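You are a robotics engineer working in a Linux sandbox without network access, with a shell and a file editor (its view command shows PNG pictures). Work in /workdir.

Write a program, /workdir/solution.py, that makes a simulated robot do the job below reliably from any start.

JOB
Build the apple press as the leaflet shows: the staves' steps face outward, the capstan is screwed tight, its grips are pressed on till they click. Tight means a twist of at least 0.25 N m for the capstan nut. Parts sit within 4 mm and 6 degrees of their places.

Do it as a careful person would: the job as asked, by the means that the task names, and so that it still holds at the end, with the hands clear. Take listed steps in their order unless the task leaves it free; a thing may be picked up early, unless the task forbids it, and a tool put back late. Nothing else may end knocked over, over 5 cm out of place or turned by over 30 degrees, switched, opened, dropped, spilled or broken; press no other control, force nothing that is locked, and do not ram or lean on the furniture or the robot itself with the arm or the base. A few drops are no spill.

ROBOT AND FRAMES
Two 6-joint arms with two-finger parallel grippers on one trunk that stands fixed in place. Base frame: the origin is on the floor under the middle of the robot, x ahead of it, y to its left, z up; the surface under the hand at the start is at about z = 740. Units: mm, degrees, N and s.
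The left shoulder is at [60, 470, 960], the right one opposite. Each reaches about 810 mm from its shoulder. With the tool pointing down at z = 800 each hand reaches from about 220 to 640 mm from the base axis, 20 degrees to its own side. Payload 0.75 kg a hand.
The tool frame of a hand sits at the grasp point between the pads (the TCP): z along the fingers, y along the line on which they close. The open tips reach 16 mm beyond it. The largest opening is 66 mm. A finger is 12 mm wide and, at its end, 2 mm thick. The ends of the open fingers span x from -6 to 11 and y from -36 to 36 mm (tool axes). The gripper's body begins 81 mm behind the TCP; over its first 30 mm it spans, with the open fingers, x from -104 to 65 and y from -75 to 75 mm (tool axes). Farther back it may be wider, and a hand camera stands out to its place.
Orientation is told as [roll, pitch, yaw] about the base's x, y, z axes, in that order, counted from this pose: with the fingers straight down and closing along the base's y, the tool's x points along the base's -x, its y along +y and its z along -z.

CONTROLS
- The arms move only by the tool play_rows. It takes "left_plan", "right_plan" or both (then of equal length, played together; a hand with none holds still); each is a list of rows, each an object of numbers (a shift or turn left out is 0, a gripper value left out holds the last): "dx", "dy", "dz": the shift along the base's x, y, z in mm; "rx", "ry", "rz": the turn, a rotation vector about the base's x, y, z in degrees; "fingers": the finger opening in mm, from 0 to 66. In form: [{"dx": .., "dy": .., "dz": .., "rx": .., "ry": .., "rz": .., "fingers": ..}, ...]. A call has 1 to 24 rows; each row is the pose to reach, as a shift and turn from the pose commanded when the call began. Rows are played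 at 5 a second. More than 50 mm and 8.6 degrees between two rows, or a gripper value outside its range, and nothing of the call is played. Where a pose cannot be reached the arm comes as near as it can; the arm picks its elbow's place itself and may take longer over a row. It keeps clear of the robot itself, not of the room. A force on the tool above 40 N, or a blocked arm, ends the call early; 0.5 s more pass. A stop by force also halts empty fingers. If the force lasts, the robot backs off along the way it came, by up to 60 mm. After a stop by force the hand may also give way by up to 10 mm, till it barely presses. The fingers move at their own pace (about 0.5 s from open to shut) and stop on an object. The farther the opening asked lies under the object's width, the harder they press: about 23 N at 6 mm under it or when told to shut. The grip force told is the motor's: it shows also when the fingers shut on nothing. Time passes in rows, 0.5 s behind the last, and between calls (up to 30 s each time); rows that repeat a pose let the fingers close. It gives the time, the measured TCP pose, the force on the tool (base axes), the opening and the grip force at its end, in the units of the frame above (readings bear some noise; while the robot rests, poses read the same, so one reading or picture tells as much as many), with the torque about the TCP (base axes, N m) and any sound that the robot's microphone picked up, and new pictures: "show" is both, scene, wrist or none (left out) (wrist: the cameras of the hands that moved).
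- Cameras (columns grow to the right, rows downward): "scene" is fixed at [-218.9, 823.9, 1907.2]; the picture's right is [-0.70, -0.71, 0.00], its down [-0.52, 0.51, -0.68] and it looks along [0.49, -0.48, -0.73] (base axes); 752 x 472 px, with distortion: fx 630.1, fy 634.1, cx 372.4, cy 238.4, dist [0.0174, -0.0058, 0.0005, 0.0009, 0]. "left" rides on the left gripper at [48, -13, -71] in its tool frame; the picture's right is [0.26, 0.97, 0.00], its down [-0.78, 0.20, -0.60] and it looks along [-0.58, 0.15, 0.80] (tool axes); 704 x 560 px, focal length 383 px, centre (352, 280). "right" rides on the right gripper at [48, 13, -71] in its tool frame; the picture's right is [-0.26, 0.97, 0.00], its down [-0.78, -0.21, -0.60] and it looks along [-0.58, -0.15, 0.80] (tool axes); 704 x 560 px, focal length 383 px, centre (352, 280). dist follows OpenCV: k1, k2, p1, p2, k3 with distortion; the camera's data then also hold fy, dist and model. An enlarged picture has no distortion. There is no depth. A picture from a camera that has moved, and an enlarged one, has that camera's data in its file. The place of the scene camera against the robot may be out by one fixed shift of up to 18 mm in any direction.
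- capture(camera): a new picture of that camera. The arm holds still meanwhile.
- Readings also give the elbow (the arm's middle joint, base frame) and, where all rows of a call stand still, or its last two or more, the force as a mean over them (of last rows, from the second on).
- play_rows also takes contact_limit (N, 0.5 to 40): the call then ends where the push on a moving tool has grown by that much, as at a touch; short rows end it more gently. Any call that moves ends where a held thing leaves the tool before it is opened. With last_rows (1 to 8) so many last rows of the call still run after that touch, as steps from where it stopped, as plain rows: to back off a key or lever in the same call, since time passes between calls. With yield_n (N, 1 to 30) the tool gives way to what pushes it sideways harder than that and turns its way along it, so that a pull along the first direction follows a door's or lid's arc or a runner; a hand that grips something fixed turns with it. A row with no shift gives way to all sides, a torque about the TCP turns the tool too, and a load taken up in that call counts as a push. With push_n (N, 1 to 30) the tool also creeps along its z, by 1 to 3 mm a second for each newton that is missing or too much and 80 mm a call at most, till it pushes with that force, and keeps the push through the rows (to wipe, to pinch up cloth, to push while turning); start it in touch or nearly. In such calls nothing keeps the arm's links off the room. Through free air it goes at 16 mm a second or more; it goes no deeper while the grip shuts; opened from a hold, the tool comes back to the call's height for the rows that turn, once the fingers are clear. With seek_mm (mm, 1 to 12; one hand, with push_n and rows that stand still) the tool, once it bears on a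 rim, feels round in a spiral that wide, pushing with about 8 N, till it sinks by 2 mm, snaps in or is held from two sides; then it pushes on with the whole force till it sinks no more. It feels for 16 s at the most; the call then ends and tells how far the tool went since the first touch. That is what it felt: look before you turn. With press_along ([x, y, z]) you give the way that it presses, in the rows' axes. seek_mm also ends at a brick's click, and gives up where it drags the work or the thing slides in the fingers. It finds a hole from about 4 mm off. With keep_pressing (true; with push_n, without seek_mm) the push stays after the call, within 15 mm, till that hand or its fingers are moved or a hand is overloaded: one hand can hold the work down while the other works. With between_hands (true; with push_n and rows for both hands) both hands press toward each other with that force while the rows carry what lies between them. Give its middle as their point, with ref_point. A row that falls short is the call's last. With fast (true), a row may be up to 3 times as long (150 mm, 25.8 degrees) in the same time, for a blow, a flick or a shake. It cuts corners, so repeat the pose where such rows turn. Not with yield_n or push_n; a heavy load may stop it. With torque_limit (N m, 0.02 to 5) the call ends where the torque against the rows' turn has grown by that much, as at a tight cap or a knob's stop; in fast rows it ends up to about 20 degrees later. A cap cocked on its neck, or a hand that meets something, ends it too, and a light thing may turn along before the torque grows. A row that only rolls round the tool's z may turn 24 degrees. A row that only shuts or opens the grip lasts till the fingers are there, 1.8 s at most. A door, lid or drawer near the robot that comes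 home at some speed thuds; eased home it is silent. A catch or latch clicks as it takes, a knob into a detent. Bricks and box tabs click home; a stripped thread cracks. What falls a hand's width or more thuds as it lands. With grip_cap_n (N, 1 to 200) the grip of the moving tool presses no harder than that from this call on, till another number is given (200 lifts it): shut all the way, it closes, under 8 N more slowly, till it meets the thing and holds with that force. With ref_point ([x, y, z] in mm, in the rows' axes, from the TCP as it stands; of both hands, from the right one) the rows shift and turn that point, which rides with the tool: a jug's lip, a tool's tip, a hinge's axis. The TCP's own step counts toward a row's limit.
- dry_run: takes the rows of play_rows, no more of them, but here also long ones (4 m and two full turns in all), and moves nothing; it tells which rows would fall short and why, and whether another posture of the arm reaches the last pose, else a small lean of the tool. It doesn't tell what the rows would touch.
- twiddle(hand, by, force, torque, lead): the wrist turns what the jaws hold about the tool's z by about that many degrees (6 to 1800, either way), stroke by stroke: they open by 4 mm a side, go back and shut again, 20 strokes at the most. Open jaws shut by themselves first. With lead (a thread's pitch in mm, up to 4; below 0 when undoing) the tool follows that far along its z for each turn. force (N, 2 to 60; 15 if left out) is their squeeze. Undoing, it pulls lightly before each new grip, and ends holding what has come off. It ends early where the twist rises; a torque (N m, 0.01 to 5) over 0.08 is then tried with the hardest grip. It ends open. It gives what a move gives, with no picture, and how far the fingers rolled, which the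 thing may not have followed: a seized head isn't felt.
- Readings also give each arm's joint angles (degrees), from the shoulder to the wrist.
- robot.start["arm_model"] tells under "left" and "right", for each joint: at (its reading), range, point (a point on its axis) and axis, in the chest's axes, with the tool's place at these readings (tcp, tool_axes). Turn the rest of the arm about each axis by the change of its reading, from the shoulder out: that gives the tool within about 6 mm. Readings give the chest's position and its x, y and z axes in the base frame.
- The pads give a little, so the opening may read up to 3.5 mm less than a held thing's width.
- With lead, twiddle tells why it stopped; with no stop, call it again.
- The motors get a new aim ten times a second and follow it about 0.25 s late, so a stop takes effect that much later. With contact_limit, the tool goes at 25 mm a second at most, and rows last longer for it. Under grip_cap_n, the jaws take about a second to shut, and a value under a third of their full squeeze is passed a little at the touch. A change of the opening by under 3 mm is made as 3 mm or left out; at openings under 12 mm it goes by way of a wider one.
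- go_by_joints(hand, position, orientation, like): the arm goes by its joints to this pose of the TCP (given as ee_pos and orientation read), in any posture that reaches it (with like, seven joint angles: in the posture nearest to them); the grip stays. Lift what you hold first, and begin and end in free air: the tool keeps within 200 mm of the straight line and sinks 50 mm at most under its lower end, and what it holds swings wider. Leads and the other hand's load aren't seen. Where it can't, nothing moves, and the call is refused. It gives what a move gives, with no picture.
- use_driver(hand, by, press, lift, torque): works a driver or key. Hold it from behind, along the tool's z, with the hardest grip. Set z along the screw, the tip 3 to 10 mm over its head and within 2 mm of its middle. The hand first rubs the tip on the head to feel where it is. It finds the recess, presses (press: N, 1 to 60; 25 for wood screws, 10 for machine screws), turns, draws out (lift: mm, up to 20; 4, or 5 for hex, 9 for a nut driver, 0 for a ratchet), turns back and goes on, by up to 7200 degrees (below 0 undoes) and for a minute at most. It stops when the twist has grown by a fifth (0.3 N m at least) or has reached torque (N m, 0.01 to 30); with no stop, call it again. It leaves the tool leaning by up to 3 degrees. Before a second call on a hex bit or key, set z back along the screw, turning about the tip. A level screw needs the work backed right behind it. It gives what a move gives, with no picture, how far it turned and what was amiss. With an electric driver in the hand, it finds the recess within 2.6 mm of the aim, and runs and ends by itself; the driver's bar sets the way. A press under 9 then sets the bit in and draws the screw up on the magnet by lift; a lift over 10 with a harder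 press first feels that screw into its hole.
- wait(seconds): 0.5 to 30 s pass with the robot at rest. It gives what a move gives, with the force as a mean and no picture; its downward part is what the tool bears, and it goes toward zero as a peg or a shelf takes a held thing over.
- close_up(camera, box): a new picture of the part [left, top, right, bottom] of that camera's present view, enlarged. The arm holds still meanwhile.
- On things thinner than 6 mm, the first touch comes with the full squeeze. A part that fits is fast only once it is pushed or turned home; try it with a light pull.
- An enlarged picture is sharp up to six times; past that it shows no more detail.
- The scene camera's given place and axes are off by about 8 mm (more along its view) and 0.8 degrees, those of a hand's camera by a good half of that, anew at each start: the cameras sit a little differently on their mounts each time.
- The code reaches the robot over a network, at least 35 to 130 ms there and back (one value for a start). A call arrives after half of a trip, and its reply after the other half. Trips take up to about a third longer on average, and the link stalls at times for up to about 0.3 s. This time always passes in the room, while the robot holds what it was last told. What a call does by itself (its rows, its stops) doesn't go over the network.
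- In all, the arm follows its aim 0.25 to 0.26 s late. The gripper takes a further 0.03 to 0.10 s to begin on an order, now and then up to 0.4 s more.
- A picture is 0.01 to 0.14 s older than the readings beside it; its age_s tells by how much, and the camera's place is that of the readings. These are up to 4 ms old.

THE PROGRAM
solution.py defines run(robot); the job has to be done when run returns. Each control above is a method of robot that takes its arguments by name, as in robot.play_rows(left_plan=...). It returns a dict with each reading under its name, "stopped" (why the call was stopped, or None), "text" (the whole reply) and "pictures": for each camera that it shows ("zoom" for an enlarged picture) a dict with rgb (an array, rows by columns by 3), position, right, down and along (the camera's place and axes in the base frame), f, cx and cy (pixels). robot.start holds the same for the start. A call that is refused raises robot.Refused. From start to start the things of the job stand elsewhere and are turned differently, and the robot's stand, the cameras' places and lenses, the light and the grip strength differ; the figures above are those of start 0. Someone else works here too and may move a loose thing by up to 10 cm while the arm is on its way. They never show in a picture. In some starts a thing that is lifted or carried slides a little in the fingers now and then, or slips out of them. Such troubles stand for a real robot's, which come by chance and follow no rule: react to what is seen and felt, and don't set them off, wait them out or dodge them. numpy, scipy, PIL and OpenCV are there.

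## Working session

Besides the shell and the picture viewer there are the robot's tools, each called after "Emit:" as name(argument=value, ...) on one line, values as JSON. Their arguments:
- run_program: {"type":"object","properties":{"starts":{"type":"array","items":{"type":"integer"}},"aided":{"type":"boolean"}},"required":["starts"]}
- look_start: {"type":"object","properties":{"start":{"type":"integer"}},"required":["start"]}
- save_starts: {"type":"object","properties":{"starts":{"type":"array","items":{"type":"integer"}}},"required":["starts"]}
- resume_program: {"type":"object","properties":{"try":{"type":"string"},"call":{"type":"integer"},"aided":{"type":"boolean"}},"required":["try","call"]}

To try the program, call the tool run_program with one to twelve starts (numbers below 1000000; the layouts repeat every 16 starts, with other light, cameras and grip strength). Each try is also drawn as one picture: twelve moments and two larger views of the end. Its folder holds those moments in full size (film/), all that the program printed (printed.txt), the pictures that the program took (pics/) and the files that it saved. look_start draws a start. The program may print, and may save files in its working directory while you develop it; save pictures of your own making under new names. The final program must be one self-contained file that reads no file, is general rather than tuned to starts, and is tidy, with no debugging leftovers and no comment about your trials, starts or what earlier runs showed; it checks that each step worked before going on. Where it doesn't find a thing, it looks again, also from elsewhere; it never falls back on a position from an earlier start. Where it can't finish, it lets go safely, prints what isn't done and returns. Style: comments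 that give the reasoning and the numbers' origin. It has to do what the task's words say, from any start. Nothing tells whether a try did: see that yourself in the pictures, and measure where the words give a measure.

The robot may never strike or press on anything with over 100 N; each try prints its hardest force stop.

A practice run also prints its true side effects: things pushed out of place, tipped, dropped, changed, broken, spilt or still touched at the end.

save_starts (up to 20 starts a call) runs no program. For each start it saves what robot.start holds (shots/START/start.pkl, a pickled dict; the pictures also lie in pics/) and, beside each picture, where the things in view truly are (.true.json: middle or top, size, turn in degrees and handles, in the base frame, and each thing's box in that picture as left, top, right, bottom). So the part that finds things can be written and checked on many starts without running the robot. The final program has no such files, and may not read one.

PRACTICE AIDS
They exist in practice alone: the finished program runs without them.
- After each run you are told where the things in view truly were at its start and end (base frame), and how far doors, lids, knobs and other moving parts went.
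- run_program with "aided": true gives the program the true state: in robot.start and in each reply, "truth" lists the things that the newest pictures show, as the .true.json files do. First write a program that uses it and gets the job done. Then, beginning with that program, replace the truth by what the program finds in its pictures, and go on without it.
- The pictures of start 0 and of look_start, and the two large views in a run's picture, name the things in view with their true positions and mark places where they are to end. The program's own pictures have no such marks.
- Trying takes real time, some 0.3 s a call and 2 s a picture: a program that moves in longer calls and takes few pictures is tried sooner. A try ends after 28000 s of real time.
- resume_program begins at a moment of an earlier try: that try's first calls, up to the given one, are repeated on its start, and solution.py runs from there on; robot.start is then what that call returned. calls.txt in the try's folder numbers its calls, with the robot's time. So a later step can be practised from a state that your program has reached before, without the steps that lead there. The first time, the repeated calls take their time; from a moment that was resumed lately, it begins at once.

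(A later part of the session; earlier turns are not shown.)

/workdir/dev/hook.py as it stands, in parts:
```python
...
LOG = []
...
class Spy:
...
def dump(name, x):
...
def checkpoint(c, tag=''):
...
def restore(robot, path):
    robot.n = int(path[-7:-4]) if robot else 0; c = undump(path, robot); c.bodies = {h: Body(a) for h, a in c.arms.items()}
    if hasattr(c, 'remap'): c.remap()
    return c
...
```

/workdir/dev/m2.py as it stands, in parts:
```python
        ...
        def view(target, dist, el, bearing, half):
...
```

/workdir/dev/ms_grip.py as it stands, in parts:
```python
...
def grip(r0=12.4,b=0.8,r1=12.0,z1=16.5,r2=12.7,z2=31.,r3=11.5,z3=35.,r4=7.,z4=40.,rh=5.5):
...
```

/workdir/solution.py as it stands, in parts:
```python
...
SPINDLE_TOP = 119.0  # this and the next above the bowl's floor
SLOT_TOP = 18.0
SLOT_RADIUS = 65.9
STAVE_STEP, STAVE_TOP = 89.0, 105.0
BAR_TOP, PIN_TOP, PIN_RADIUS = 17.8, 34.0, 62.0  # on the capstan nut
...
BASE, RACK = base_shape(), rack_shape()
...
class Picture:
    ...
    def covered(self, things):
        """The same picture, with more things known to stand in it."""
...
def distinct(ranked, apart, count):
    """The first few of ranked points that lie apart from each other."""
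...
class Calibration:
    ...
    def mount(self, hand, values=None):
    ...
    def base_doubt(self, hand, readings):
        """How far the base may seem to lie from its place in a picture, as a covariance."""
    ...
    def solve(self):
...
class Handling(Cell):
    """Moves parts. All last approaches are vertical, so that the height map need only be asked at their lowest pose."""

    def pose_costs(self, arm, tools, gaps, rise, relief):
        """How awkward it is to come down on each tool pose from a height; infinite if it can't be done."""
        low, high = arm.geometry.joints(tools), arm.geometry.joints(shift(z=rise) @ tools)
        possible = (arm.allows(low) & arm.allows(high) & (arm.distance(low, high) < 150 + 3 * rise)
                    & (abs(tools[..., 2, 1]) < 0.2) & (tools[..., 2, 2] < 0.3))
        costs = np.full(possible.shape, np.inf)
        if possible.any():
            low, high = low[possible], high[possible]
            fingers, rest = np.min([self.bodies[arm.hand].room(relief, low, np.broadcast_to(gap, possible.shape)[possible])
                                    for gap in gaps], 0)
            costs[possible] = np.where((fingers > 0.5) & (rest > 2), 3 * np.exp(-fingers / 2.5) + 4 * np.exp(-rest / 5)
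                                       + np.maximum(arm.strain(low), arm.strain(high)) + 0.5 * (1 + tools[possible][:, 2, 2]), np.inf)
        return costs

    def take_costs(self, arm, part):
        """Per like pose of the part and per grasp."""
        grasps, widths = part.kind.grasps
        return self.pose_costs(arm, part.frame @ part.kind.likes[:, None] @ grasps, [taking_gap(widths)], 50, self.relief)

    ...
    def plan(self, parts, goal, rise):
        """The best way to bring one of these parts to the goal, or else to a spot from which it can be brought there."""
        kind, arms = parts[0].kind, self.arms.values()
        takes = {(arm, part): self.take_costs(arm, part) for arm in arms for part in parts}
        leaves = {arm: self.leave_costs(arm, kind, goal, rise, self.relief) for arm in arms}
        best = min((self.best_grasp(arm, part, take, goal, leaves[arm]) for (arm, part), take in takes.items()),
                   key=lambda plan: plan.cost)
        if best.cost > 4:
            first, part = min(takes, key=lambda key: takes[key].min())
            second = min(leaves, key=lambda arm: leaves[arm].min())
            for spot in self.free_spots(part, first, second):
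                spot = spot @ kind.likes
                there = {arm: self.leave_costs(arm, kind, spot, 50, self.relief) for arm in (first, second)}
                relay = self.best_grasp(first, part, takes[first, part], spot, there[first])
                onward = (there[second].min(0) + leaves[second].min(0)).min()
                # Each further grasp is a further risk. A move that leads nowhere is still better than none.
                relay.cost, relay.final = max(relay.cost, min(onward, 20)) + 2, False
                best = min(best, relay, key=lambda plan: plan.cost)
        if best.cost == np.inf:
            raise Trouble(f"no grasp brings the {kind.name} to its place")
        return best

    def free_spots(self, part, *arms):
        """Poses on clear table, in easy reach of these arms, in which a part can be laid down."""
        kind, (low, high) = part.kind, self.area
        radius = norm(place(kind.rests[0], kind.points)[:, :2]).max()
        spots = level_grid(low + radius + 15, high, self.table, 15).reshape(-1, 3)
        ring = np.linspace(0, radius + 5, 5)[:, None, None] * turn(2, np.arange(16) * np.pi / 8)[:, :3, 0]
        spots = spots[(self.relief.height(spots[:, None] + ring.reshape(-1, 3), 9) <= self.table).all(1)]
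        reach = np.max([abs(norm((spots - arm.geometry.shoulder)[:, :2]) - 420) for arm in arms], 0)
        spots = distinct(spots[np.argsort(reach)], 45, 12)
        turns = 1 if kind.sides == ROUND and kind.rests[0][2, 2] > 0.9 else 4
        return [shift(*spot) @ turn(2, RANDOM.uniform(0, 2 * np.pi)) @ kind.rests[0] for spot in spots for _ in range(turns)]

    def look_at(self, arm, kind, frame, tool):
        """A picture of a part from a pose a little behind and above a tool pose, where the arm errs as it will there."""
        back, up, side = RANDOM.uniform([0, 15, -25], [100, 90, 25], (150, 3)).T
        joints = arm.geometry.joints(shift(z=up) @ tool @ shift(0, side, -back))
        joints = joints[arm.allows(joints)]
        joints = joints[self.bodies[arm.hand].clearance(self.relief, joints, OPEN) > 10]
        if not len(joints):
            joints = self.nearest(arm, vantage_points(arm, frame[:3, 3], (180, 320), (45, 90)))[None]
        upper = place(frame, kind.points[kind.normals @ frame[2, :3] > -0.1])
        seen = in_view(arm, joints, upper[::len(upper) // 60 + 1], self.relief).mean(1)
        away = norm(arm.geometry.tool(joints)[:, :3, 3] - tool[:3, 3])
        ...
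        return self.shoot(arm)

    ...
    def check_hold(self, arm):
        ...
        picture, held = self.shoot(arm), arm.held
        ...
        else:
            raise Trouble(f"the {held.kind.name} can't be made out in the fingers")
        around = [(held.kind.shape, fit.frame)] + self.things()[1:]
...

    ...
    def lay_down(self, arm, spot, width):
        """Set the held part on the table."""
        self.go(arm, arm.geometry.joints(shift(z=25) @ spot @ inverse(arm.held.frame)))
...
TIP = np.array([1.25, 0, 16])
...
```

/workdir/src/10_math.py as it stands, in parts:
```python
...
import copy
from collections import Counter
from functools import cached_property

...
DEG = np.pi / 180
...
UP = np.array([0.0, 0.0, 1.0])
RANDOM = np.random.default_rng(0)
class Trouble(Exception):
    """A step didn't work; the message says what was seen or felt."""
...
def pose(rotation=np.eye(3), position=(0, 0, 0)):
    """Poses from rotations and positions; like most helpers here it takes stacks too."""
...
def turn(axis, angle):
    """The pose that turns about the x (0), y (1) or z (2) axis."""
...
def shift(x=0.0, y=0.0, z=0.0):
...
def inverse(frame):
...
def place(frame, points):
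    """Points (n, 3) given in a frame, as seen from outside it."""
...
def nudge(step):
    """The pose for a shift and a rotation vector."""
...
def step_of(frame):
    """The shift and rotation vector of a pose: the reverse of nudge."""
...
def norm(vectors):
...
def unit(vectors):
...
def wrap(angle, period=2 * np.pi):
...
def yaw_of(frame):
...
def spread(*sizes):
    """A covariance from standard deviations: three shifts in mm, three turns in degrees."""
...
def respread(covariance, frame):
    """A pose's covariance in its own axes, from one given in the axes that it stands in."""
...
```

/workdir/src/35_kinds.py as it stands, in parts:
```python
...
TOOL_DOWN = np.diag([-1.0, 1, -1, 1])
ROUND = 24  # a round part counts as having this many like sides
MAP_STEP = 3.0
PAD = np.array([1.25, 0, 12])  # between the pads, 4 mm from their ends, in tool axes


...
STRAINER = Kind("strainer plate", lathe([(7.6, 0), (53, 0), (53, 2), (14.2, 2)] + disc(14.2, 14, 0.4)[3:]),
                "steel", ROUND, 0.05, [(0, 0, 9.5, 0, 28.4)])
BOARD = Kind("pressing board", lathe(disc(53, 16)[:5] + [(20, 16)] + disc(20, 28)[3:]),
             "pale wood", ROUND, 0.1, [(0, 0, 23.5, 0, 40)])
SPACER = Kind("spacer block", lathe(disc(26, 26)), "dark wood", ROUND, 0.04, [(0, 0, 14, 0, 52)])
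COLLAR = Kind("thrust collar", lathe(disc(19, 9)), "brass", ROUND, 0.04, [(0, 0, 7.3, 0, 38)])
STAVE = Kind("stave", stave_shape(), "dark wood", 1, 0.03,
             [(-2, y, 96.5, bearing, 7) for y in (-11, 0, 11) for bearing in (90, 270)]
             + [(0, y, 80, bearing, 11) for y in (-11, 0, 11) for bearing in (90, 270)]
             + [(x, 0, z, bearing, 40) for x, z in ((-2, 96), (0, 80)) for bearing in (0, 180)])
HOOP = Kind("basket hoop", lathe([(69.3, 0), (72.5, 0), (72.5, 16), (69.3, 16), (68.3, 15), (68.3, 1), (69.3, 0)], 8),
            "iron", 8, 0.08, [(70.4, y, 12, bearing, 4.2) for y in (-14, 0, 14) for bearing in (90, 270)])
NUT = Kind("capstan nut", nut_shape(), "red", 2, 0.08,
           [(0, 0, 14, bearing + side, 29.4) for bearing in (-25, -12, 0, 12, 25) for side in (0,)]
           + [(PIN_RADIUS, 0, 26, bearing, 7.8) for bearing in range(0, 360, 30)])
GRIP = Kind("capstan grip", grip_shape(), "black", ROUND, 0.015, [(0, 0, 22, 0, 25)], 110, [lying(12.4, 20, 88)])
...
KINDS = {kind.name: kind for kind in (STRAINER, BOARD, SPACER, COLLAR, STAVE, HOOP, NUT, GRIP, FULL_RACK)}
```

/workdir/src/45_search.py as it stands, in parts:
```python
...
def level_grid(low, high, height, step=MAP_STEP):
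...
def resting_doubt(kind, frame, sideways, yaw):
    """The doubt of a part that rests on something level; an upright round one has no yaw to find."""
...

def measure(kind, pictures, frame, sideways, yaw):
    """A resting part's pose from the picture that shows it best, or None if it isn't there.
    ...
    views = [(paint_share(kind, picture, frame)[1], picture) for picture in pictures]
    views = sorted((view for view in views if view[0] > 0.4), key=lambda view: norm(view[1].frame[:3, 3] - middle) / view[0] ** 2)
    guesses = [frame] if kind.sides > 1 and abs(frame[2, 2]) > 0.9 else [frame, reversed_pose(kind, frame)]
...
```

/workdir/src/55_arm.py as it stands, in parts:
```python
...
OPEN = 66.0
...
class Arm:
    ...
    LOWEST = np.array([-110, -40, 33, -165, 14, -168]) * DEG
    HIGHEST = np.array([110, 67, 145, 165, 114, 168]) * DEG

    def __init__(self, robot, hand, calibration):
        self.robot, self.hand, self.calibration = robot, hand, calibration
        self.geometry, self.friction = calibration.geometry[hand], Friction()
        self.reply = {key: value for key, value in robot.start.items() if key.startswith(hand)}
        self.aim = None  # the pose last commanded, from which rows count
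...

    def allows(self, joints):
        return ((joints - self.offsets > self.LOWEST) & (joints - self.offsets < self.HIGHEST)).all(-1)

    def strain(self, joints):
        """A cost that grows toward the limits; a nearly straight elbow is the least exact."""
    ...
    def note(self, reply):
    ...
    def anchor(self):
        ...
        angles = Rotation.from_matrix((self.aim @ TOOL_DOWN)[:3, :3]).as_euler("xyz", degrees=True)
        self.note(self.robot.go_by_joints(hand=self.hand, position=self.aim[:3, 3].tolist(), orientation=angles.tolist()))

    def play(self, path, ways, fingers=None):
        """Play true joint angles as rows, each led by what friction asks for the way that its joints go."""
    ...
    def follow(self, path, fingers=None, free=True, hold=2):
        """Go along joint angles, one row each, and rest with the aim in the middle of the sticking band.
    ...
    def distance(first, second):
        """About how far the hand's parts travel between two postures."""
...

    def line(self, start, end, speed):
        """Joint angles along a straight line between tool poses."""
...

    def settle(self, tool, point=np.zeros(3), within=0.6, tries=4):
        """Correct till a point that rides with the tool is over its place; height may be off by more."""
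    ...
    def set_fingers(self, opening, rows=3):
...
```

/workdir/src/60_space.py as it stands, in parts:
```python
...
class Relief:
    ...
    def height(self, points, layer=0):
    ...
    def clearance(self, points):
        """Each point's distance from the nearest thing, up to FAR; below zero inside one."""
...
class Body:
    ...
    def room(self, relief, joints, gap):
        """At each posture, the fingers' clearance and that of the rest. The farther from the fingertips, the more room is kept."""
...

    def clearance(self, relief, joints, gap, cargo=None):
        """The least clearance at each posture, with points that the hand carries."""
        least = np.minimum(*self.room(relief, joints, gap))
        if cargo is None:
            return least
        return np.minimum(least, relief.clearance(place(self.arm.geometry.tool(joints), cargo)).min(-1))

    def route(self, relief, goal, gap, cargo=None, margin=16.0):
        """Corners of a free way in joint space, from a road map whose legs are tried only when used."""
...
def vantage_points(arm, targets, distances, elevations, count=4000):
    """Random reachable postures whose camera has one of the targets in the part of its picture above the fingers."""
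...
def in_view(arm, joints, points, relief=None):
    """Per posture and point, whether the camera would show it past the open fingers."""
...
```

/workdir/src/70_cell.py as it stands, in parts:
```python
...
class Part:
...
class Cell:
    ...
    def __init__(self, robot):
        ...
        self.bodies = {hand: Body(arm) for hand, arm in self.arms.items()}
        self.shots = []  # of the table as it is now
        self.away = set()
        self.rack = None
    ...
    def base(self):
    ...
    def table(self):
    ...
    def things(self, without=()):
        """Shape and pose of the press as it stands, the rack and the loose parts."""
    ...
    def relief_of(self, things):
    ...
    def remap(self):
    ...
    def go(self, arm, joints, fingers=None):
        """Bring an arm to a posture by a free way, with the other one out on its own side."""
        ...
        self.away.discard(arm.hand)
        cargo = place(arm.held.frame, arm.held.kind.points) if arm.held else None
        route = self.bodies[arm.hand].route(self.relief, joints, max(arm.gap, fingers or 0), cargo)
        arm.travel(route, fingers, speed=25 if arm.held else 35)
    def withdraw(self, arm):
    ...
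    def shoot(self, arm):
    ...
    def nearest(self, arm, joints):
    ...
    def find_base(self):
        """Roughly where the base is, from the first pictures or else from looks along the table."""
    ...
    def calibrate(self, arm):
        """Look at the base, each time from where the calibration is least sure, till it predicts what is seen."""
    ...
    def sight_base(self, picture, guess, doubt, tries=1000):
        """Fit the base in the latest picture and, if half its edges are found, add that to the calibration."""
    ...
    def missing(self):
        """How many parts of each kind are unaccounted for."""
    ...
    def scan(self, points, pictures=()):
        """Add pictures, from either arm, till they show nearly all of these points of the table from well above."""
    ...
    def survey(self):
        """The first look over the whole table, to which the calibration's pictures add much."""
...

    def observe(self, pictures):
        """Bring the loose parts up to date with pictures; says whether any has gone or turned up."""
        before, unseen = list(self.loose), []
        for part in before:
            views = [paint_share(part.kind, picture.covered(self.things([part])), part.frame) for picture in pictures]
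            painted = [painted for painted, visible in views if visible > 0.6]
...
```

```bash
cd /workdir
python3 - <<'EOF'
def sub(p, a, b):
    s = open(p).read(); assert a in s, (p, a); open(p, 'w').write(s.replace(a, b))
A = '/workdir/src/55_arm.py'
sub(A, '''    HIGHEST = np.array([110, 67, 145, 165, 114, 168]) * DEG
''', '''    HIGHEST = np.array([110, 67, 145, 165, 114, 168]) * DEG
    # N m per radian that a joint trails its aim, and how many N m friction leaves unsure. The
    # lag tells a push far better than the force reading does, which is 20 N out along a stretched arm.
    STIFFNESS = np.array([110, 310, 410, 50, 115, 18.0])
    UNSURE = np.array([0.4, 2.0, 1.5, 3.0, 0.4, 1.0])
''')
sub(A, '''        self.note(self.robot.go_by_joints(hand=self.hand, position=self.aim[:3, 3].tolist(), orientation=angles.tolist()))
''', '''        try:
            self.note(self.robot.go_by_joints(hand=self.hand, position=self.aim[:3, 3].tolist(), orientation=angles.tolist(),
                                              like=list(self.reply[self.hand + "_joint angles"])))
        except self.robot.Refused:
            self.aim = self.geometry.tool(self.readings)  # which is what a stop leaves commanded
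''')
s = open(A).read()
i = s.index('    def line(self, start'); j = s.index('    def settle(')
s = s[:i] + '''    def line(self, tool, speed):
        """Joint angles along a straight line to a tool pose, and which of them the arm can get to."""
        step = step_of(inverse(self.tool) @ tool)
        rows = int((norm(step[:3]) + 100 * norm(step[3:])) / speed) + 1
        path = self.geometry.joints(self.tool @ nudge(step * np.arange(1, rows + 1)[:, None] / rows))
        return path, np.minimum.accumulate(self.allows(path, np.array([5, 2, 5, 6, 6, 4]) * DEG))

    def slide(self, tool, speed=8.0, free=True):
        path, possible = self.line(tool, speed)
        if not possible.all():
            raise Trouble(f"the {self.hand} arm can't reach that far")
        self.follow(path, free=free)

    def rise(self, height, speed=8.0):
        """Go straight up, as far as the arm can."""
        path, possible = self.line(shift(z=height) @ self.tool, speed)
        if possible.any():
            self.follow(path[possible], free=False)

''' + s[j:]
s = s.replace('''    def allows(self, joints):
        return ((joints - self.offsets > self.LOWEST) & (joints - self.offsets < self.HIGHEST)).all(-1)
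''', '''    def allows(self, joints, slack=0.0):
        return ((joints - self.offsets > self.LOWEST - slack) & (joints - self.offsets < self.HIGHEST + slack)).all(-1)
''')
s += '''
    def levers(self, point):
        """N m on each joint for a newton along x, y and z at a point that rides with the tool."""
        jacobian = self.geometry.jacobian(self.joints)
        return (jacobian[:3] + np.cross(jacobian[3:].T, self.tool[:3, :3] @ point).T) / 1000

    def push(self, point, force):
        """Aim so far past the present posture that a point which can't move pushes with this force, and no other way."""
        aim = self.joints + force @ self.levers(point) / self.STIFFNESS
        self.play(np.repeat(aim[None], 6, 0), np.zeros((6, 6)))

    def felt(self, point, aim):
        """The force with which a point pushes, from how far the joints trail an aim."""
        levers = self.levers(point) / self.UNSURE
        return np.linalg.solve(levers @ levers.T + np.eye(3) / 30 ** 2, levers @ ((aim - self.joints) * self.STIFFNESS / self.UNSURE))
'''
open(A, 'w').write(s)

S = '/workdir/src/60_space.py'
sub(S, '''    def clearance(self, relief, joints, gap, cargo=None):
        """The least clearance at each posture, with points that the hand carries."""
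        least = np.minimum(*self.room(relief, joints, gap))
        if cargo is None:
            return least
        return np.minimum(least, relief.clearance(place(self.arm.geometry.tool(joints), cargo)).min(-1))
''', '''    def clearance(self, relief, joints, gap, cargo=np.zeros((0, 3))):
        """The least clearance at each posture, with points that the hand carries.

        The lowest 30 mm over the table count as taken, since a part may have been moved there unseen.
        """
        points = place(self.arm.geometry.tool(joints), np.r_[cargo, [TIP]])
        return np.min([*self.room(relief, joints, gap), relief.clearance(points).min(-1),
                       points[..., 2].min(-1) - relief.table - 30], 0)
''')
sub(S, 'def route(self, relief, goal, gap, cargo=None, margin=16.0):', 'def route(self, relief, goal, gap, cargo=np.zeros((0, 3)), margin=16.0):')
K = '/workdir/src/35_kinds.py'
sub(K, '''PAD = np.array([1.25, 0, 12])  # between the pads, 4 mm from their ends, in tool axes
''', '''TIP = np.array([1.25, 0, 16])  # between the fingers' ends, in tool axes
PAD = TIP - [0, 0, 4]
''')
sub(K, '''[(0, 0, 14, bearing + side, 29.4) for bearing in (-25, -12, 0, 12, 25) for side in (0,)]''', '''[(0, 0, 14, bearing, 29.4) for bearing in (-25, -12, 0, 12, 25)]''')
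C = '/workdir/src/70_cell.py'
sub(C, '''        cargo = place(arm.held.frame, arm.held.kind.points) if arm.held else None
''', '''        cargo = place(arm.held.frame, arm.held.kind.points) if arm.held else np.zeros((0, 3))
''')
sub(C, '''        self.shots = []  # of the table as it is now
''', '''        self.shots = deque(maxlen=60)  # the latest pictures, as they came
''')
sub('/workdir/src/10_math.py', 'from collections import Counter', 'from collections import Counter, deque')
EOF
cat > src/80_handling.py <<'EOF'


# ---------------------------------------------------------------- choosing grasps

class Grasp:
    """A plan to move a part: who takes it, how, and to which pose it is brought."""

    def __init__(self, cost, arm, part, in_hand, width, goal):
        self.cost, self.arm, self.part, self.in_hand, self.width, self.goal = cost, arm, part, in_hand, width, goal
        self.final = True  # else the goal is a spot on the table, for a fresh grasp

    @property
    def tool(self):
        return self.part.frame @ inverse(self.in_hand)


def taking_gap(width):
    return np.minimum(width + 16, OPEN)


def leaving_gap(width):
    return np.minimum(width + 8, OPEN)


class Planner(Cell):
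    """All last approaches are vertical, so that the height map need only be asked at their lowest pose."""

    def pose_costs(self, arm, tools, gaps, rise, relief):
        """How awkward it is to come down on each tool pose from a height; infinite if it can't be done."""
        low, high = arm.geometry.joints(tools), arm.geometry.joints(shift(z=rise) @ tools)
        possible = (arm.allows(low) & arm.allows(high) & (arm.distance(low, high) < 150 + 3 * rise)
                    & (abs(tools[..., 2, 1]) < 0.2) & (tools[..., 2, 2] < 0.3))
        costs = np.full(possible.shape, np.inf)
        if possible.any():
            low, high = low[possible], high[possible]
            fingers, rest = np.min([self.bodies[arm.hand].room(relief, low, np.broadcast_to(gap, possible.shape)[possible])
                                    for gap in gaps], 0)
            costs[possible] = np.where((fingers > 0.5) & (rest > 2), 3 * np.exp(-fingers / 2.5) + 4 * np.exp(-rest / 5)
                                       + np.maximum(arm.strain(low), arm.strain(high)) + 0.5 * (1 + tools[possible][:, 2, 2]), np.inf)
        return costs

    def take_costs(self, arm, part):
        """Per like pose of the part and per grasp."""
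        grasps, widths = part.kind.grasps
        return self.pose_costs(arm, part.frame @ part.kind.likes[:, None] @ grasps, [taking_gap(widths)], 50, self.relief)

    def leave_costs(self, arm, kind, goals, rise, relief):
        grasps, widths = kind.grasps
        return self.pose_costs(arm, goals[:, None] @ grasps, [widths, leaving_gap(widths)], rise, relief)

    @staticmethod
    def best_grasp(arm, part, take, goals, leave):
        total = take.min(0) + leave.min(0)
        grasp, kind = total.argmin(), part.kind
        like = kind.likes[take[:, grasp].argmin()]
        return Grasp(total[grasp], arm, part, inverse(like @ kind.grasps[0][grasp]), kind.grasps[1][grasp],
                     goals[leave[:, grasp].argmin()] @ inverse(like))

    def plan(self, parts, goals, rise):
        """The best way to bring one of these parts to one of the goals, or else to a spot from which it can be brought there."""
        kind, arms = parts[0].kind, self.arms.values()
        takes = {(arm, part): self.take_costs(arm, part) for arm in arms for part in parts}
        leaves = {arm: self.leave_costs(arm, kind, goals, rise, self.relief) for arm in arms}
        best = min((self.best_grasp(arm, part, take, goals, leaves[arm]) for (arm, part), take in takes.items()),
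                   key=lambda plan: plan.cost)
        if best.cost > 4:
            first, part = min(takes, key=lambda key: takes[key].min())
            second = min(leaves, key=lambda arm: leaves[arm].min())
            for spot in self.free_spots(kind, first, second):
                spot = spot @ kind.likes
                there = {arm: self.leave_costs(arm, kind, spot, 50, self.relief) for arm in (first, second)}
                relay = self.best_grasp(first, part, takes[first, part], spot, there[first])
                onward = (there[second].min(0) + leaves[second].min(0)).min()
                # Each further grasp is a further risk. A move that leads nowhere is still better than none.
                relay.cost, relay.final = max(relay.cost, min(onward, 20)) + 2, False
                best = min(best, relay, key=lambda plan: plan.cost)
        if best.cost == np.inf:
            raise Trouble(f"no grasp brings the {kind.name} to its place")
        return best

    def free_spots(self, kind, *arms):
        """Poses on clear table, in easy reach of these arms, in which a part can be laid down."""
        low, high = self.area
        radius = norm(place(kind.rests[0], kind.points)[:, :2]).max()
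        spots = level_grid(low + radius + 15, high, self.table, 15).reshape(-1, 3)
        ring = np.linspace(0, radius + 5, 5)[:, None, None] * turn(2, np.arange(16) * np.pi / 8)[:, :3, 0]
        spots = spots[(self.relief.height(spots[:, None] + ring.reshape(-1, 3), 9) <= self.table).all(1)]
        reach = np.max([abs(norm((spots - arm.geometry.shoulder)[:, :2]) - 420) for arm in arms], 0)
        spots = distinct(spots[np.argsort(reach)], 45, 12)
        turns = 1 if kind.sides == ROUND and kind.rests[0][2, 2] > 0.9 else 4
        return [shift(*spot) @ turn(2, RANDOM.uniform(0, 2 * np.pi)) @ kind.rests[0] for spot in spots for _ in range(turns)]

    def easiest(self, arm, goals, rise):
        """Of several goals, the one best reached with the part as it now sits in the fingers."""
        tools = shift(z=3) @ goals @ inverse(arm.held.frame)
        costs = (self.pose_costs(arm, tools, [arm.gap, leaving_gap(arm.gap)], rise, self.relief)
                 + arm.distance(arm.geometry.joints(tools), arm.joints) / 300)
        if costs.min() == np.inf:
            raise Trouble(f"the {arm.held.kind.name} sits too badly in the fingers")
        return goals[costs.argmin()]


# ---------------------------------------------------------------- taking and setting down

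def apart(kind, first, second):
    """How far any point of a part lies from where it would be at another pose."""
    return norm(place(first, kind.points) - place(second, kind.points)).max(-1)


class Handling(Planner):
    """Moves parts, and deals with those that have been moved or have slipped."""

    def find(self, kind, near):
        """The loose parts of a kind; if one is unaccounted for, look round its last place, then all over the table."""
        points = level_grid(*self.area, self.table + 10, 30).reshape(-1, 3)
        for reach in (140, 300, np.inf, np.inf):
            if not self.missing()[kind]:
                break
            self.observe(self.scan(points[norm((points - near)[:, :2]) < reach]))
        parts = [part for part in self.loose if part.kind is kind]
        if not parts:
            raise Trouble(f"the {kind.name} isn't to be found")
        return parts

    def look_at(self, arm, kind, frame, tool):
        """A picture of a part from a pose a little behind and above a tool pose, where the arm errs as it will there."""
        back, up, side = RANDOM.uniform([0, 15, -25], [100, 90, 25], (150, 3)).T
        joints = arm.geometry.joints(shift(z=up) @ tool @ shift(0, side, -back))
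        joints = joints[arm.allows(joints)]
        joints = joints[self.bodies[arm.hand].clearance(self.relief, joints, OPEN) > 10]
        if not len(joints):
            joints = self.nearest(arm, vantage_points(arm, frame[:3, 3], (180, 320), (45, 90)))[None]
        upper = place(frame, kind.points[kind.normals @ frame[2, :3] > -0.1])
        seen = in_view(arm, joints, upper[::len(upper) // 60 + 1], self.relief).mean(1)
        away = norm(arm.geometry.tool(joints)[:, :3, 3] - tool[:3, 3])
        self.go(arm, joints[np.argmax(seen - away / 600 - 0.1 * arm.strain(joints))], OPEN)
        return self.shoot(arm)

    def approach(self, plan):
        """Come to just above the grasp, measuring the part from farther off and again from there."""
        arm, part, kind = plan.arm, plan.part, plan.part.kind
        picture, planned = self.look_at(arm, kind, part.frame, plan.tool), part.frame
        frame = measure(kind, [picture.covered(self.things([part]))], planned, 3, 3, 0.15)
        if frame is None:
            self.loose.remove(part)
        else:
            part.frame = frame
        self.remap()
        if self.observe([picture], part) or frame is None or apart(kind, frame, planned) > 8:
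            raise Trouble(f"things round the {kind.name} aren't where they were")
        self.go(arm, arm.geometry.joints(shift(z=30) @ plan.tool), taking_gap(plan.width))
        fit = fit_shape(kind.shape, [self.shoot(arm).covered(self.things([part]))], frame, resting_doubt(kind, frame, 1, 1))
        if fit.count > 40 and fit.share < 0.3:
            raise Trouble(f"the {kind.name} has moved")

    def take(self, plan):
        arm, part = plan.arm, plan.part
        self.approach(plan)
        arm.slide(shift(z=8) @ plan.tool)
        arm.settle(shift(z=8) @ plan.tool, PAD, 1.2)
        arm.slide(plan.tool, 3)
        arm.settle(plan.tool, PAD, 1.0, 2)
        in_hand = inverse(arm.tool) @ part.frame
        arm.set_fingers(0, 5)
        # The pads give, so the gap reads up to 3.5 mm under the width.
        if not -4 < arm.gap - plan.width < 2.5:
            gap = arm.gap
            arm.set_fingers(taking_gap(plan.width))
            raise Trouble(f"the fingers closed to {gap:.0f} mm on the {part.kind.name}")
        self.loose.remove(part)
        self.remap()
        arm.held = Part(part.kind, shift(y=(plan.in_hand - in_hand)[1, 3]) @ in_hand)
        arm.rise(35, 6)

    def check_hold(self, arm):
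        """Measure how the part sits in the fingers. Gives the picture with the part covered."""
        picture, held = self.shoot(arm), arm.held
        tool = picture.frame @ inverse(self.calibration.mount(arm.hand))
        # The pads fix the part along their line; it may shift between them and swing about that line.
        lever = np.eye(6)
        lever[:3, 3:] = np.cross(np.eye(3), held.frame[:3, 3] - PAD).T
        for slide, swing in ((1.5, 2.5), (5, 12)):
            doubt = respread(lever @ spread(slide, 0.6, slide, 1.5, swing, 1.5) @ lever.T, held.frame)
            fit = fit_shape(held.kind.shape, [picture.covered(self.things())], tool @ held.frame, doubt)
            if fit.share > 0.5:
                held.frame = inverse(tool) @ fit.frame
                return picture.covered([(held.kind.shape, fit.frame)])
        raise Trouble(f"the {held.kind.name} can't be made out in the fingers")

    def sight_support(self, arm, picture, support):
        """Measure what the held part goes on in the same picture as the part, so that the arm's errors drop out."""
        if support is None:
            self.sight_base(picture.covered(self.things()[1:]), self.base, self.calibration.base_doubt(arm.hand, arm.readings))
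        else:
            self.refit(support, picture, spread(2, 2, 2, 1, 1, 2.5))

    def refit(self, part, picture, doubt):
        """Measure a part on the press anew; says whether it was seen."""
        fit = fit_shape(part.kind.shape, [picture.covered(self.things([part]))], self.base @ part.frame, doubt)
        if fit.share < 0.47 or fit.count < 30:
            return False
        part.frame = inverse(self.base) @ fit.frame
        self.remap()
        return True

    def insert(self, plan, seats, entry, rest, support=None):
        """Lower the held part to rest mm above one of its seats, and give that seat in the base's frame.

        Seats are given on the support, or else on the base. Entry is the height over a seat at which the part first engages.
        """
        arm, held = plan.arm, plan.arm.held

        def goals():
            return self.base @ (np.eye(4) if support is None else support.frame) @ seats

        def tool_at(rise, offset=(0, 0)):
            return shift(*offset, rise) @ goals()[chosen] @ inverse(held.frame)

        chosen = apart(held.kind, goals(), plan.goal).argmin()
        self.go(arm, arm.geometry.joints(tool_at(entry + 18)))
        for offset in ((0, 0), (0, 0), (1.8, 0), (-1.8, 0), (0, 1.8), (0, -1.8)):
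            for _ in range(3):
                before = tool_at(0)
                self.sight_support(arm, self.check_hold(arm), support)
                if apart(held.kind, held.frame, plan.in_hand) > 6:
                    chosen = apart(held.kind, goals(), self.easiest(arm, shift(z=rest) @ goals(), entry + 10)).argmin()
                if apart(held.kind, tool_at(0) @ held.frame, before @ held.frame) < 4:
                    break
                self.go(arm, arm.geometry.joints(tool_at(entry + 14)))
            arm.slide(tool_at(entry + 5, offset), 4)
            arm.settle(tool_at(entry + 5, offset), held.frame[:3, 3])
            arm.slide(tool_at(max(entry - 9, rest), offset), 2, free=False)
            if (arm.tool @ held.frame - goals()[chosen])[2, 3] < entry - 4:
                arm.slide(tool_at(rest), 5, free=False)
                return inverse(self.base) @ goals()[chosen]
            arm.slide(tool_at(entry + 14), 4, free=False)
        raise Trouble(f"the {held.kind.name} doesn't go in")

    def lay_down(self, arm, spot):
        """Set the held part on the table."""
        held = arm.held
        self.go(arm, arm.geometry.joints(shift(z=25) @ spot @ inverse(held.frame)))
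        self.check_hold(arm)
        tool = spot @ inverse(held.frame)
        arm.slide(shift(z=6) @ tool, 5)
        arm.settle(shift(z=6) @ tool, held.frame[:3, 3], 2.0)
        arm.slide(shift(z=-3) @ tool, 1.5, free=False)
        spot = pose(spot[:3, :3], np.r_[(arm.tool @ held.frame)[:2, 3], spot[2, 3]])
        self.release(arm, self.loose, spot, 40)

    def release(self, arm, parts, frame, rise):
        """Let go of the held part, which then is one of these parts and at this pose."""
        arm.set_fingers(leaving_gap(arm.gap + 1), 4)
        parts.append(Part(arm.held.kind, frame))
        arm.held = None
        self.remap()
        arm.rise(rise)

    def recover(self, arm):
        """After a trouble, leave a hand empty and in free air."""
        for _ in range(3):
            try:
                arm.set_fingers(None)
                if arm.held and arm.gap < 1:
                    arm.held = None
                arm.rise(50)
                if arm.held:
                    self.lay_down(arm, self.easiest(arm, np.array(self.free_spots(arm.held.kind, arm)), 30))
                return
            except Trouble as trouble:
                print(trouble)

    def bring(self, kind, seats, entry, rest, finish, support=None):
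        """Take a part of a kind to one of its seats and finish it there; after a trouble, start again."""
        near = self.base[:3, 3]
        for _ in range(10):
            goals = self.base @ (np.eye(4) if support is None else support.frame) @ seats
            plan = self.plan(self.find(kind, near), shift(z=rest) @ goals, entry - rest + 18)
            try:
                self.take(plan)
                if not plan.final:
                    self.lay_down(plan.arm, plan.goal)
                    continue
                return finish(plan.arm, self.insert(plan, seats, entry, rest, support))
            except Trouble as trouble:
                print(trouble)
                near = plan.arm.tool[:3, 3]
                self.recover(plan.arm)
        raise Trouble(f"the {kind.name} couldn't be put in its place")
EOF
cat > src/90_job.py <<'EOF'


# ---------------------------------------------------------------- the job

SLOTS = turn(2, np.arange(8) * 45 * DEG) @ shift(SLOT_RADIUS)
NUT_START, NUT_SEAT, PITCH = 114.0, 102.7, 1.8  # on the spindle's cone, on the collar, and per turn
CRANK_RADIUS = 47.0  # between the nut's hub and the staves
TWIST = 600.0  # N mm: over twice what is asked, since it is known only to about a quarter


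class Job(Handling):
    def __init__(self, robot):
        super().__init__(robot)
        self.done = 0

    def steps(self):
        """In the leaflet's order."""
        on_spindle = (STRAINER, BOARD, SPACER, SPACER, COLLAR)
        return ([("look over the table", self.prepare)]
                + [(f"put the {kind.name} on the spindle", partial(self.stack, kind)) for kind in on_spindle]
                + [(f"stand stave {number} in a slot", self.stand_stave) for number in range(1, 9)]
                + [("put the hoop on the staves", self.put_hoop), ("put the capstan nut on", self.put_nut),
                   ("screw the capstan nut tight", self.screw_down)]
                + [(f"press grip {number} on", self.put_grip) for number in (1, 2)])

    def build(self):
        for _, step in self.steps()[self.done:]:
            step()
            self.done += 1

    def placed(self, kind):
        return [part for part in self.built if part.kind is kind]

    def prepare(self):
        self.find_base()
        for arm in sorted(self.arms.values(), key=lambda arm: norm(arm.geometry.shoulder - self.base[:3, 3])):
            self.calibrate(arm)
        self.survey()

    def leave(self, arm, seat, rise):
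        """Let go of a part over its seat and see that it has got there."""
        tool = arm.tool
        self.release(arm, self.built, seat, rise)
        part, doubt = self.built[-1], spread(1.5, 1.5, 3, 1.5, 1.5, 0.1 if self.built[-1].kind.sides == ROUND else 1.5)
        seen = self.refit(part, self.shoot(arm), doubt) or self.refit(part, self.look_at(arm, part.kind, self.base @ seat, tool), doubt)
        if not seen or apart(part.kind, part.frame, seat) > 4:
            print("NOT SEEN IN PLACE", seen, step_of(inverse(seat) @ part.frame))
        part.frame = seat
        self.remap()

    def stack(self, kind):
        level = max((place(part.frame, part.kind.points)[:, 2].max() for part in self.built), default=0.0)
        entry = SPINDLE_TOP - level
        self.bring(kind, shift(z=level) @ kind.likes, entry, 2, partial(self.leave, rise=entry + 18))

    def stand_stave(self):
        """Fill the slot that would be hardest to get at with all the others filled."""
        empty = [slot for slot in SLOTS if all(apart(STAVE, slot, part.frame) > 20 for part in self.placed(STAVE))]

        def hardship(slot):
            relief = self.relief_of(self.things() + [(STAVE.shape, self.base @ other) for other in empty if other is not slot])
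            return sum(min(self.leave_costs(arm, STAVE, self.base @ slot[None], 36, relief).min(), 6) for arm in self.arms.values())

        self.bring(STAVE, max(empty, key=hardship)[None], SLOT_TOP, 1, partial(self.leave, rise=36))

    def put_hoop(self):
        """The inner finger has no room beside a stave, so the hoop is let go half way down their tops."""
        self.bring(HOOP, shift(z=STAVE_STEP) @ HOOP.likes, STAVE_TOP - STAVE_STEP, 9, partial(self.leave, rise=34))

    def put_nut(self):
        seats = shift(z=NUT_START) @ turn(2, np.arange(ROUND) * 2 * np.pi / ROUND)
        self.bring(NUT, seats, SPINDLE_TOP - NUT_START, -4, partial(self.leave, rise=35))

    # ---- the capstan nut

    def screw_down(self):
        """Push the bar round with a shut hand, half a turn a stroke, along the side on which the hand moves away from its shoulder.

        The hand leans back, so on the other side the finger's shank would meet the bar first.
        """
        nut, centre = self.placed(NUT)[0], self.base[:3, 3]
        arm = min(self.arms.values(), key=lambda arm: norm(arm.geometry.shoulder - centre))
        outward = shift(*centre) @ turn(2, np.arctan2(*(centre - arm.geometry.shoulder)[1::-1]))

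        def tools(angles, level, lean):
            spots = shift(CRANK_RADIUS * np.cos(angles), CRANK_RADIUS * np.sin(angles), level)
            return outward @ spots @ TOOL_DOWN @ turn(1, -lean) @ shift(*-TIP)

        lean = next((lean for lean in np.arange(20, 50, 5) * DEG
                     if arm.strain(arm.geometry.joints(tools(0.0, NUT_START + 48, lean))) < 1.0), 50 * DEG)
        for _ in range(30):
            level = nut.frame[2, 3]
            # The finger comes down 28 degrees behind the bar and leaves it some 30 degrees past straight ahead.
            first = (yaw_of(inverse(outward) @ self.base @ nut.frame) + 10 * DEG) % np.pi + 18 * DEG
            self.go(arm, arm.geometry.joints(tools(first, level + 45, lean)), 0)
            arm.slide(tools(first, level + 8, lean), 6)
            arm.settle(tools(first, level + 8, lean), TIP, 2.0, 2)
            if level > NUT_SEAT + 2.2:
                arc = np.linspace(first, -5 * DEG, int(first / (6 * DEG)) + 2)[1:]
                arm.follow(arm.geometry.joints(tools(arc, level + 8, lean)), free=False)
                tight = False
            else:
                tight = self.wind(arm, TIP, first + 5 * DEG, 14 * DEG)
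            last = np.arctan2(*place(inverse(outward) @ arm.tool, TIP[None])[0, 1::-1]) % (2 * np.pi)
            arm.slide(tools(last + 12 * DEG, level + 8, lean), 4, free=False)
            arm.rise(40)
            turned = wrap(last - first + np.pi / 2) - np.pi / 2
            nut.frame = (shift(z=level + PITCH * turned / (2 * np.pi))
                         @ turn(2, yaw_of(inverse(self.base) @ outward) + last - (15 if tight else 27) * DEG))
            self.remap()
            if not self.refit(nut, self.shoot(arm), spread(0.5, 0.5, 2, 1, 1, 10)):
                print("NUT NOT SEEN")
            if tight:
                return
        raise Trouble("the capstan nut doesn't get tight")

    def wind(self, arm, point, sweep, ahead):
        """Carry a point of the tool clockwise round the spindle by steps, feeling the twist; says whether the nut got tight.

        The bar lies ahead of the point by an angle. Each step is sized to add what force is still wanted.
        """
        start, force = arm.tool, 0.0
        spoke = (place(start, point[None])[0] - self.base[:3, 3]) * [1, 1, 0]
        lever, angle = norm(spoke) * np.cos(ahead), 0.0
        try:
            for _ in range(60):
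                now = place(arm.tool, point[None])[0] - self.base[:3, 3]
                angle += wrap(np.arctan2(spoke[1], spoke[0]) - np.arctan2(now[1], now[0]) - angle)
                if angle > sweep or force * lever > TWIST:
                    break
                normal = np.cross(turn(2, -angle - ahead)[:3, :3] @ unit(spoke), UP)
                levers = normal @ arm.levers(point)
                lag = levers / arm.STIFFNESS
                step = min((TWIST / lever - force) * 1000 * (lag @ levers) / lever + 2 * DEG, 10 * DEG)
                aim = arm.geometry.joints(shift(*(turn(2, -angle - step)[:3, :3] @ spoke - spoke)) @ start) + force * lag
                arm.follow(aim[None], free=False)
                force = max(normal @ arm.felt(point, aim), 0)
        except Stopped:
            return force * lever > TWIST / 2
        arm.push(point, np.zeros(3))
        return force * lever > TWIST

    def put_grip(self):
        nut = self.placed(NUT)[0]
        pins = [pin for pin in shift(np.array([PIN_RADIUS, -PIN_RADIUS]), 0, BAR_TOP)
                if all(norm((nut.frame @ pin - grip.frame)[:3, 3]) > 20 for grip in self.placed(GRIP))]
        self.bring(GRIP, np.concatenate([pin @ GRIP.likes for pin in pins]), PIN_TOP - BAR_TOP, 0, self.snap_on, nut)

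    def snap_on(self, arm, seat):
        """Press the held grip down till it clicks. That may ease the nut, so it is then drawn tight by the grip."""
        point, arm.sounds = place(arm.held.frame, np.array([[0, 0, 20.0]]))[0], ""
        for force in (6, 10, 14, 18, 22, 26, 30):
            arm.push(point, -force * UP)
            if arm.sounds:
                break
        arm.push(point, np.zeros(3))
        self.wind(arm, point, 15 * DEG, 0.0)
        self.leave(arm, seat, 35)


def run(robot):
    job = Job(robot)
    try:
        job.build()
    except Trouble as trouble:
        print(trouble)
    for arm in job.arms.values():
        job.withdraw(arm)
EOF
python3 - <<'EOF'
def sub(p, a, b):
    s = open(p).read(); assert a in s, (p, a); open(p, 'w').write(s.replace(a, b))
sub('/workdir/src/10_math.py', 'import cached_property', 'import cached_property, partial')
S='/workdir/src/45_search.py'
sub(S,'def measure(kind, pictures, frame, sideways, yaw):','def measure(kind, pictures, frame, sideways, yaw, visible=0.4):')
sub(S,'if view[0] > 0.4)','if view[0] > visible)')
C='/workdir/src/70_cell.py'
sub(C,'''    def observe(self, pictures):
        """Bring the loose parts up to date with pictures; says whether any has gone or turned up."""
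        before, unseen = list(self.loose), []
        for part in before:
''','''    def observe(self, pictures, measured=None):
        """Bring the loose parts, but for one just measured, up to date; says whether any has gone or turned up."""
        before, unseen = list(self.loose), []
        for part in (part for part in before if part is not measured):
''')
EOF
cat > dev/trace.py <<'EOF'


# ======== tracing
NAMES = {id(k.shape): k.name for k in KINDS.values()}; NAMES[id(BASE)] = 'base'
QUIET = [False]
_fit = fit_shape
def fit_shape(shape, pictures, guess, doubt, *a, **k):
    f = _fit(shape, pictures, guess, doubt, *a, **k)
    if not QUIET[0]: print('     fit %s %s %.2f/%d' % (sys._getframe(1).f_code.co_name, NAMES[id(shape)], f.share, f.count), (f.frame - guess)[:3, 3].round(1), (step_of(f.frame @ inverse(guess))[3:] / DEG).round(1))
    return f
import sys
def wrapm(cls, name, before=None, after=None):
    f = getattr(cls, name)
    def g(s, *a, **k):
        if before: before(s, *a, **k)
        r = f(s, *a, **k)
        if after: after(s, r, *a, **k)
        return r
    setattr(cls, name, g)
wrapm(Planner, 'plan', after=lambda s, p, *a: print('  #%d plan' % s.robot.n, p.part.kind.name, p.arm.hand, 'final' if p.final else 'RELAY', '%.1f' % p.cost, 'w %.0f' % p.width, 'at', p.part.frame[:3, 3].round(), 'lean %.0f/%.0f' % (np.arccos(-p.tool[2, 2]) / DEG, np.arccos(-(p.goal @ inverse(p.in_hand))[2, 2]) / DEG)))
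wrapm(Arm, 'settle', after=lambda s, r, tool, point=np.zeros(3), *a: print('     settle', (place(s.tool, point[None]) - place(tool, point[None]))[0].round(1)))
wrapm(Handling, 'take', after=lambda s, r, p: print('    #%d taken gap %.1f' % (s.robot.n, p.arm.gap)))
wrapm(Handling, 'insert', after=lambda s, r, p, *a: print('    #%d down' % s.robot.n, (p.arm.tool @ p.arm.held.frame - s.base @ r)[:3, 3].round(1), 'gap %.1f' % p.arm.gap))
wrapm(Arm, 'felt', after=lambda s, r, point, aim: print('     felt', r.round(1), ((aim - s.joints) / DEG).round(1), s.reply[s.hand + '_contact_force']))
wrapm(Arm, 'push', after=lambda s, r, point, force: print('     push', force, s.reply[s.hand + '_contact_force'], place(s.tool, point[None])[0].round(1), s.sounds))
wrapm(Job, 'wind', after=lambda s, r, *a: print('    #%d wind' % s.robot.n, r))
wrapm(Handling, 'refit', after=lambda s, r, part, *a: print('     refit', r, part.frame[:3, 3].round(1), 'yaw %.1f' % (yaw_of(part.frame) / DEG), (part.frame[:2, 2] / DEG).round(1)))
def _obs(s, r, *a):
    if r: print('    observe changed', [(p.kind.name, p.frame[:3, 3].round().tolist()) for p in s.loose if p.kind is not STAVE or abs(p.frame[2, 3] - s.table - 6) > 3], 'missing', {k.name: n for k, n in s.missing().items()})
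wrapm(Cell, 'observe', after=_obs)
def _ck(c, tag):
    shots = c.shots; c.shots = deque(list(shots)[-1:], maxlen=60); checkpoint(c, tag); c.shots = shots
wrapm(Handling, 'recover', before=lambda s, arm: (print('    RECOVER'), _ck(s, 'trouble')))
_steps = Job.steps
def steps(s):
    def one(name, f):
        def g():
            print('== #%d t=%.0f cpu=%.0f %s' % (s.robot.n, s.robot.time, time.process_time(), name)); QUIET[0] = s.done == 0
            if s.done >= STOP_AT: raise Trouble('dev stop')
            f(); s.done += 1; _ck(s, ''); s.done -= 1
        return g
    return [(n, one(n, f)) for n, f in _steps(s)]
Job.steps = steps
RESUME, STOP_AT, FIX = None, 99, None
_run, _Job = run, Job
def run(robot):
    global Job
    robot = Spy(robot)
    c = restore(robot, RESUME) if RESUME else _Job(robot)
    if FIX: c = FIX(c)
    Job = lambda robot: c
    try: _run(robot)
    except Exception: traceback.print_exc(); _ck(c, 'crash')
    Job = _Job
    dump('log.pkl', LOG); print('END done', c.done, 'calls', robot.n, 'cpu %.0f' % time.process_time())
EOF
sed -i "s/robot.n = int(path\[-7:-4\])/robot.n = int(path.split('_')[-1][:-4])/; s/ck_%03d/ck_%04d/" dev/hook.py
cat > dev/r.py <<'EOF'
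RESUME = '/workdir/runs/023_start0/ck_629.pkl'
def FIX(c):
    c.__class__ = _Job; c.done = 17; c.shots = deque(maxlen=60); return c
EOF
python3 dev/build.py dev/hook.py dev/trace.py dev/r.py && python3 -c "
import ast;ast.parse(open('/workdir/solution.py').read())"; python3 -m pyflakes solution.py 2>&1 | head
```

```text
python3.13: No module named pyflakes
```

Emit:
resume_program(try="023_start0", call=629, aided=true)

```text
start 0: the program crashed; ended at 1573 s after 5 calls; force stops 1, the hardest at 40 N; side effects: none; picture: runs/028_start0/film.png
truly, at the start (base frame, mm): strainer plate middle [299.0, 220.0, 747.0], turned 135.0 degrees; pressing board middle [392.0, -161.0, 754.0], turned -76.0 degrees; spacer block middle [314.0, 22.0, 753.0], turned 87.0 degrees; spacer block middle [560.0, -266.0, 753.0], turned 31.0 degrees; thrust collar middle [512.0, -105.0, 744.0], turned 137.0 degrees; stave middle [296.0, 440.0, 798.0], turned -90.0 degrees; stave middle [296.0, 360.0, 798.0], turned -90.0 degrees; stave middle [342.0, 440.0, 798.0], turned -90.0 degrees; stave middle [342.0, 360.0, 798.0], turned -90.0 degrees; stave middle [388.0, 440.0, 798.0], turned -90.0 degrees; stave middle [388.0, 360.0, 798.0], turned -90.0 degrees; stave middle [434.0, 440.0, 798.0], turned -90.0 degrees; stave middle [434.0, 360.0, 798.0], turned -90.0 degrees; basket hoop middle [533.0, 467.0, 748.0], turned -173.0 degrees; capstan nut middle [591.0, 20.0, 757.0], turned -89.0 degrees; capstan grip middle [379.0, -309.0, 753.0], turned 144.0 degrees
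truly, at the end (base frame, mm): pressing board middle [485.0, 150.0, 820.0], turned -20.0 degrees; spacer block middle [485.0, 149.0, 847.0], turned 23.0 degrees; spacer block middle [484.0, 150.0, 873.0], turned -152.0 degrees; thrust collar middle [485.0, 149.0, 890.0], turned -138.0 degrees; stave middle [485.0, 215.0, 845.0], turned -180.0 degrees; stave middle [439.0, 103.0, 844.0], turned -45.0 degrees; stave middle [485.0, 84.0, 844.0], turned 0.0 degrees; stave middle [532.0, 103.0, 844.0], turned 45.0 degrees; stave middle [532.0, 197.0, 845.0], turned 135.0 degrees; stave middle [551.0, 150.0, 844.0], turned 90.0 degrees; stave middle [419.0, 150.0, 844.0], turned -90.0 degrees; basket hoop middle [486.0, 150.0, 889.0], turned -180.0 degrees; capstan nut middle [485.0, 150.0, 912.0], turned -144.0 degrees; capstan grip middle [379.0, -309.0, 753.0], turned 144.0 degrees; capstan grip middle [457.0, -21.0, 753.0], turned 179.0 degrees
 in g
    f(); s.done += 1; _ck(s, ''); s.done -= 1
    ~^^
  File "solution.py", line 1924, in put_grip
    self.bring(GRIP, np.concatenate([pin @ GRIP.likes for pin in pins]), PIN_TOP - BAR_TOP, 0, self.snap_on, nut)
    ~~~~~~~~~~^^^^^^^^^^^^^^^^^^^^^^^^^^^^^^^^^^^^^^^^^^^^^^^^^^^^^^^^^^^^^^^^^^^^^^^^^^^^^^^^^^^^^^^^^^^^^^^^^^^
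  File "solution.py", line 1776, in bring
    self.recover(plan.arm)
    ~~~~~~~~~~~~^^^^^^^^^^
  File "solution.py", line 2021, in g
    if before: before(s, *a, **k)
               ~~~~~~^^^^^^^^^^^^
  File "solution.py", line 2039, in <lambda>
    wrapm(Handling, 'recover', before=lambda s, arm: (print('    RECOVER'), _ck(s, 'trouble')))
                                                                            ~~~^^^^^^^^^^^^^^
  File "solution.py", line 2038, in _ck
    shots = c.shots; c.shots = deque(list(shots)[-1:], maxlen=60); checkpoint(c, tag); c.shots = shots
                                                                   ~~~~~~~~~~^^^^^^^^
  File "solution.py", line 1987, in checkpoint
    dump('ck_%04d.pkl' % c.robot.n, c); print('checkpoint', c.robot.n, tag)
    ~~~~^^^^^^^^^^^^^^^^^^^^^^^^^^^^^^
  File "solution.py", line 1983, in dump
    with open(name, 'wb') as f: Pk(f).dump(x)
                                ~~~~~~~~~~^^^
_pickle.PicklingError: Can't pickle <class '<run_path>.Job'>: import of module '<run_path>' failed

During handling of the above exception, another exception occurred:

Traceback (most recent call last):
  File "solution.py", line 2059, in run
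    except Exception: traceback.print_exc(); _ck(c, 'crash')
                                             ~~~^^^^^^^^^^^^
  File "solution.py", line 2038, in _ck
    shots = c.shots; c.shots = deque(list(shots)[-1:], maxlen=60); checkpoint(c, tag); c.shots = shots
                                                                   ~~~~~~~~~~^^^^^^^^
  File "solution.py", line 1987, in checkpoint
    dump('ck_%04d.pkl' % c.robot.n, c); print('checkpoint', c.robot.n, tag)
    ~~~~^^^^^^^^^^^^^^^^^^^^^^^^^^^^^^
  File "solution.py", line 1983, in dump
    with open(name, 'wb') as f: Pk(f).dump(x)
                                ~~~~~~~~~~^^^
_pickle.PicklingError: Can't pickle <class '<run_path>.Job'>: import of module '<run_path>' failed
```

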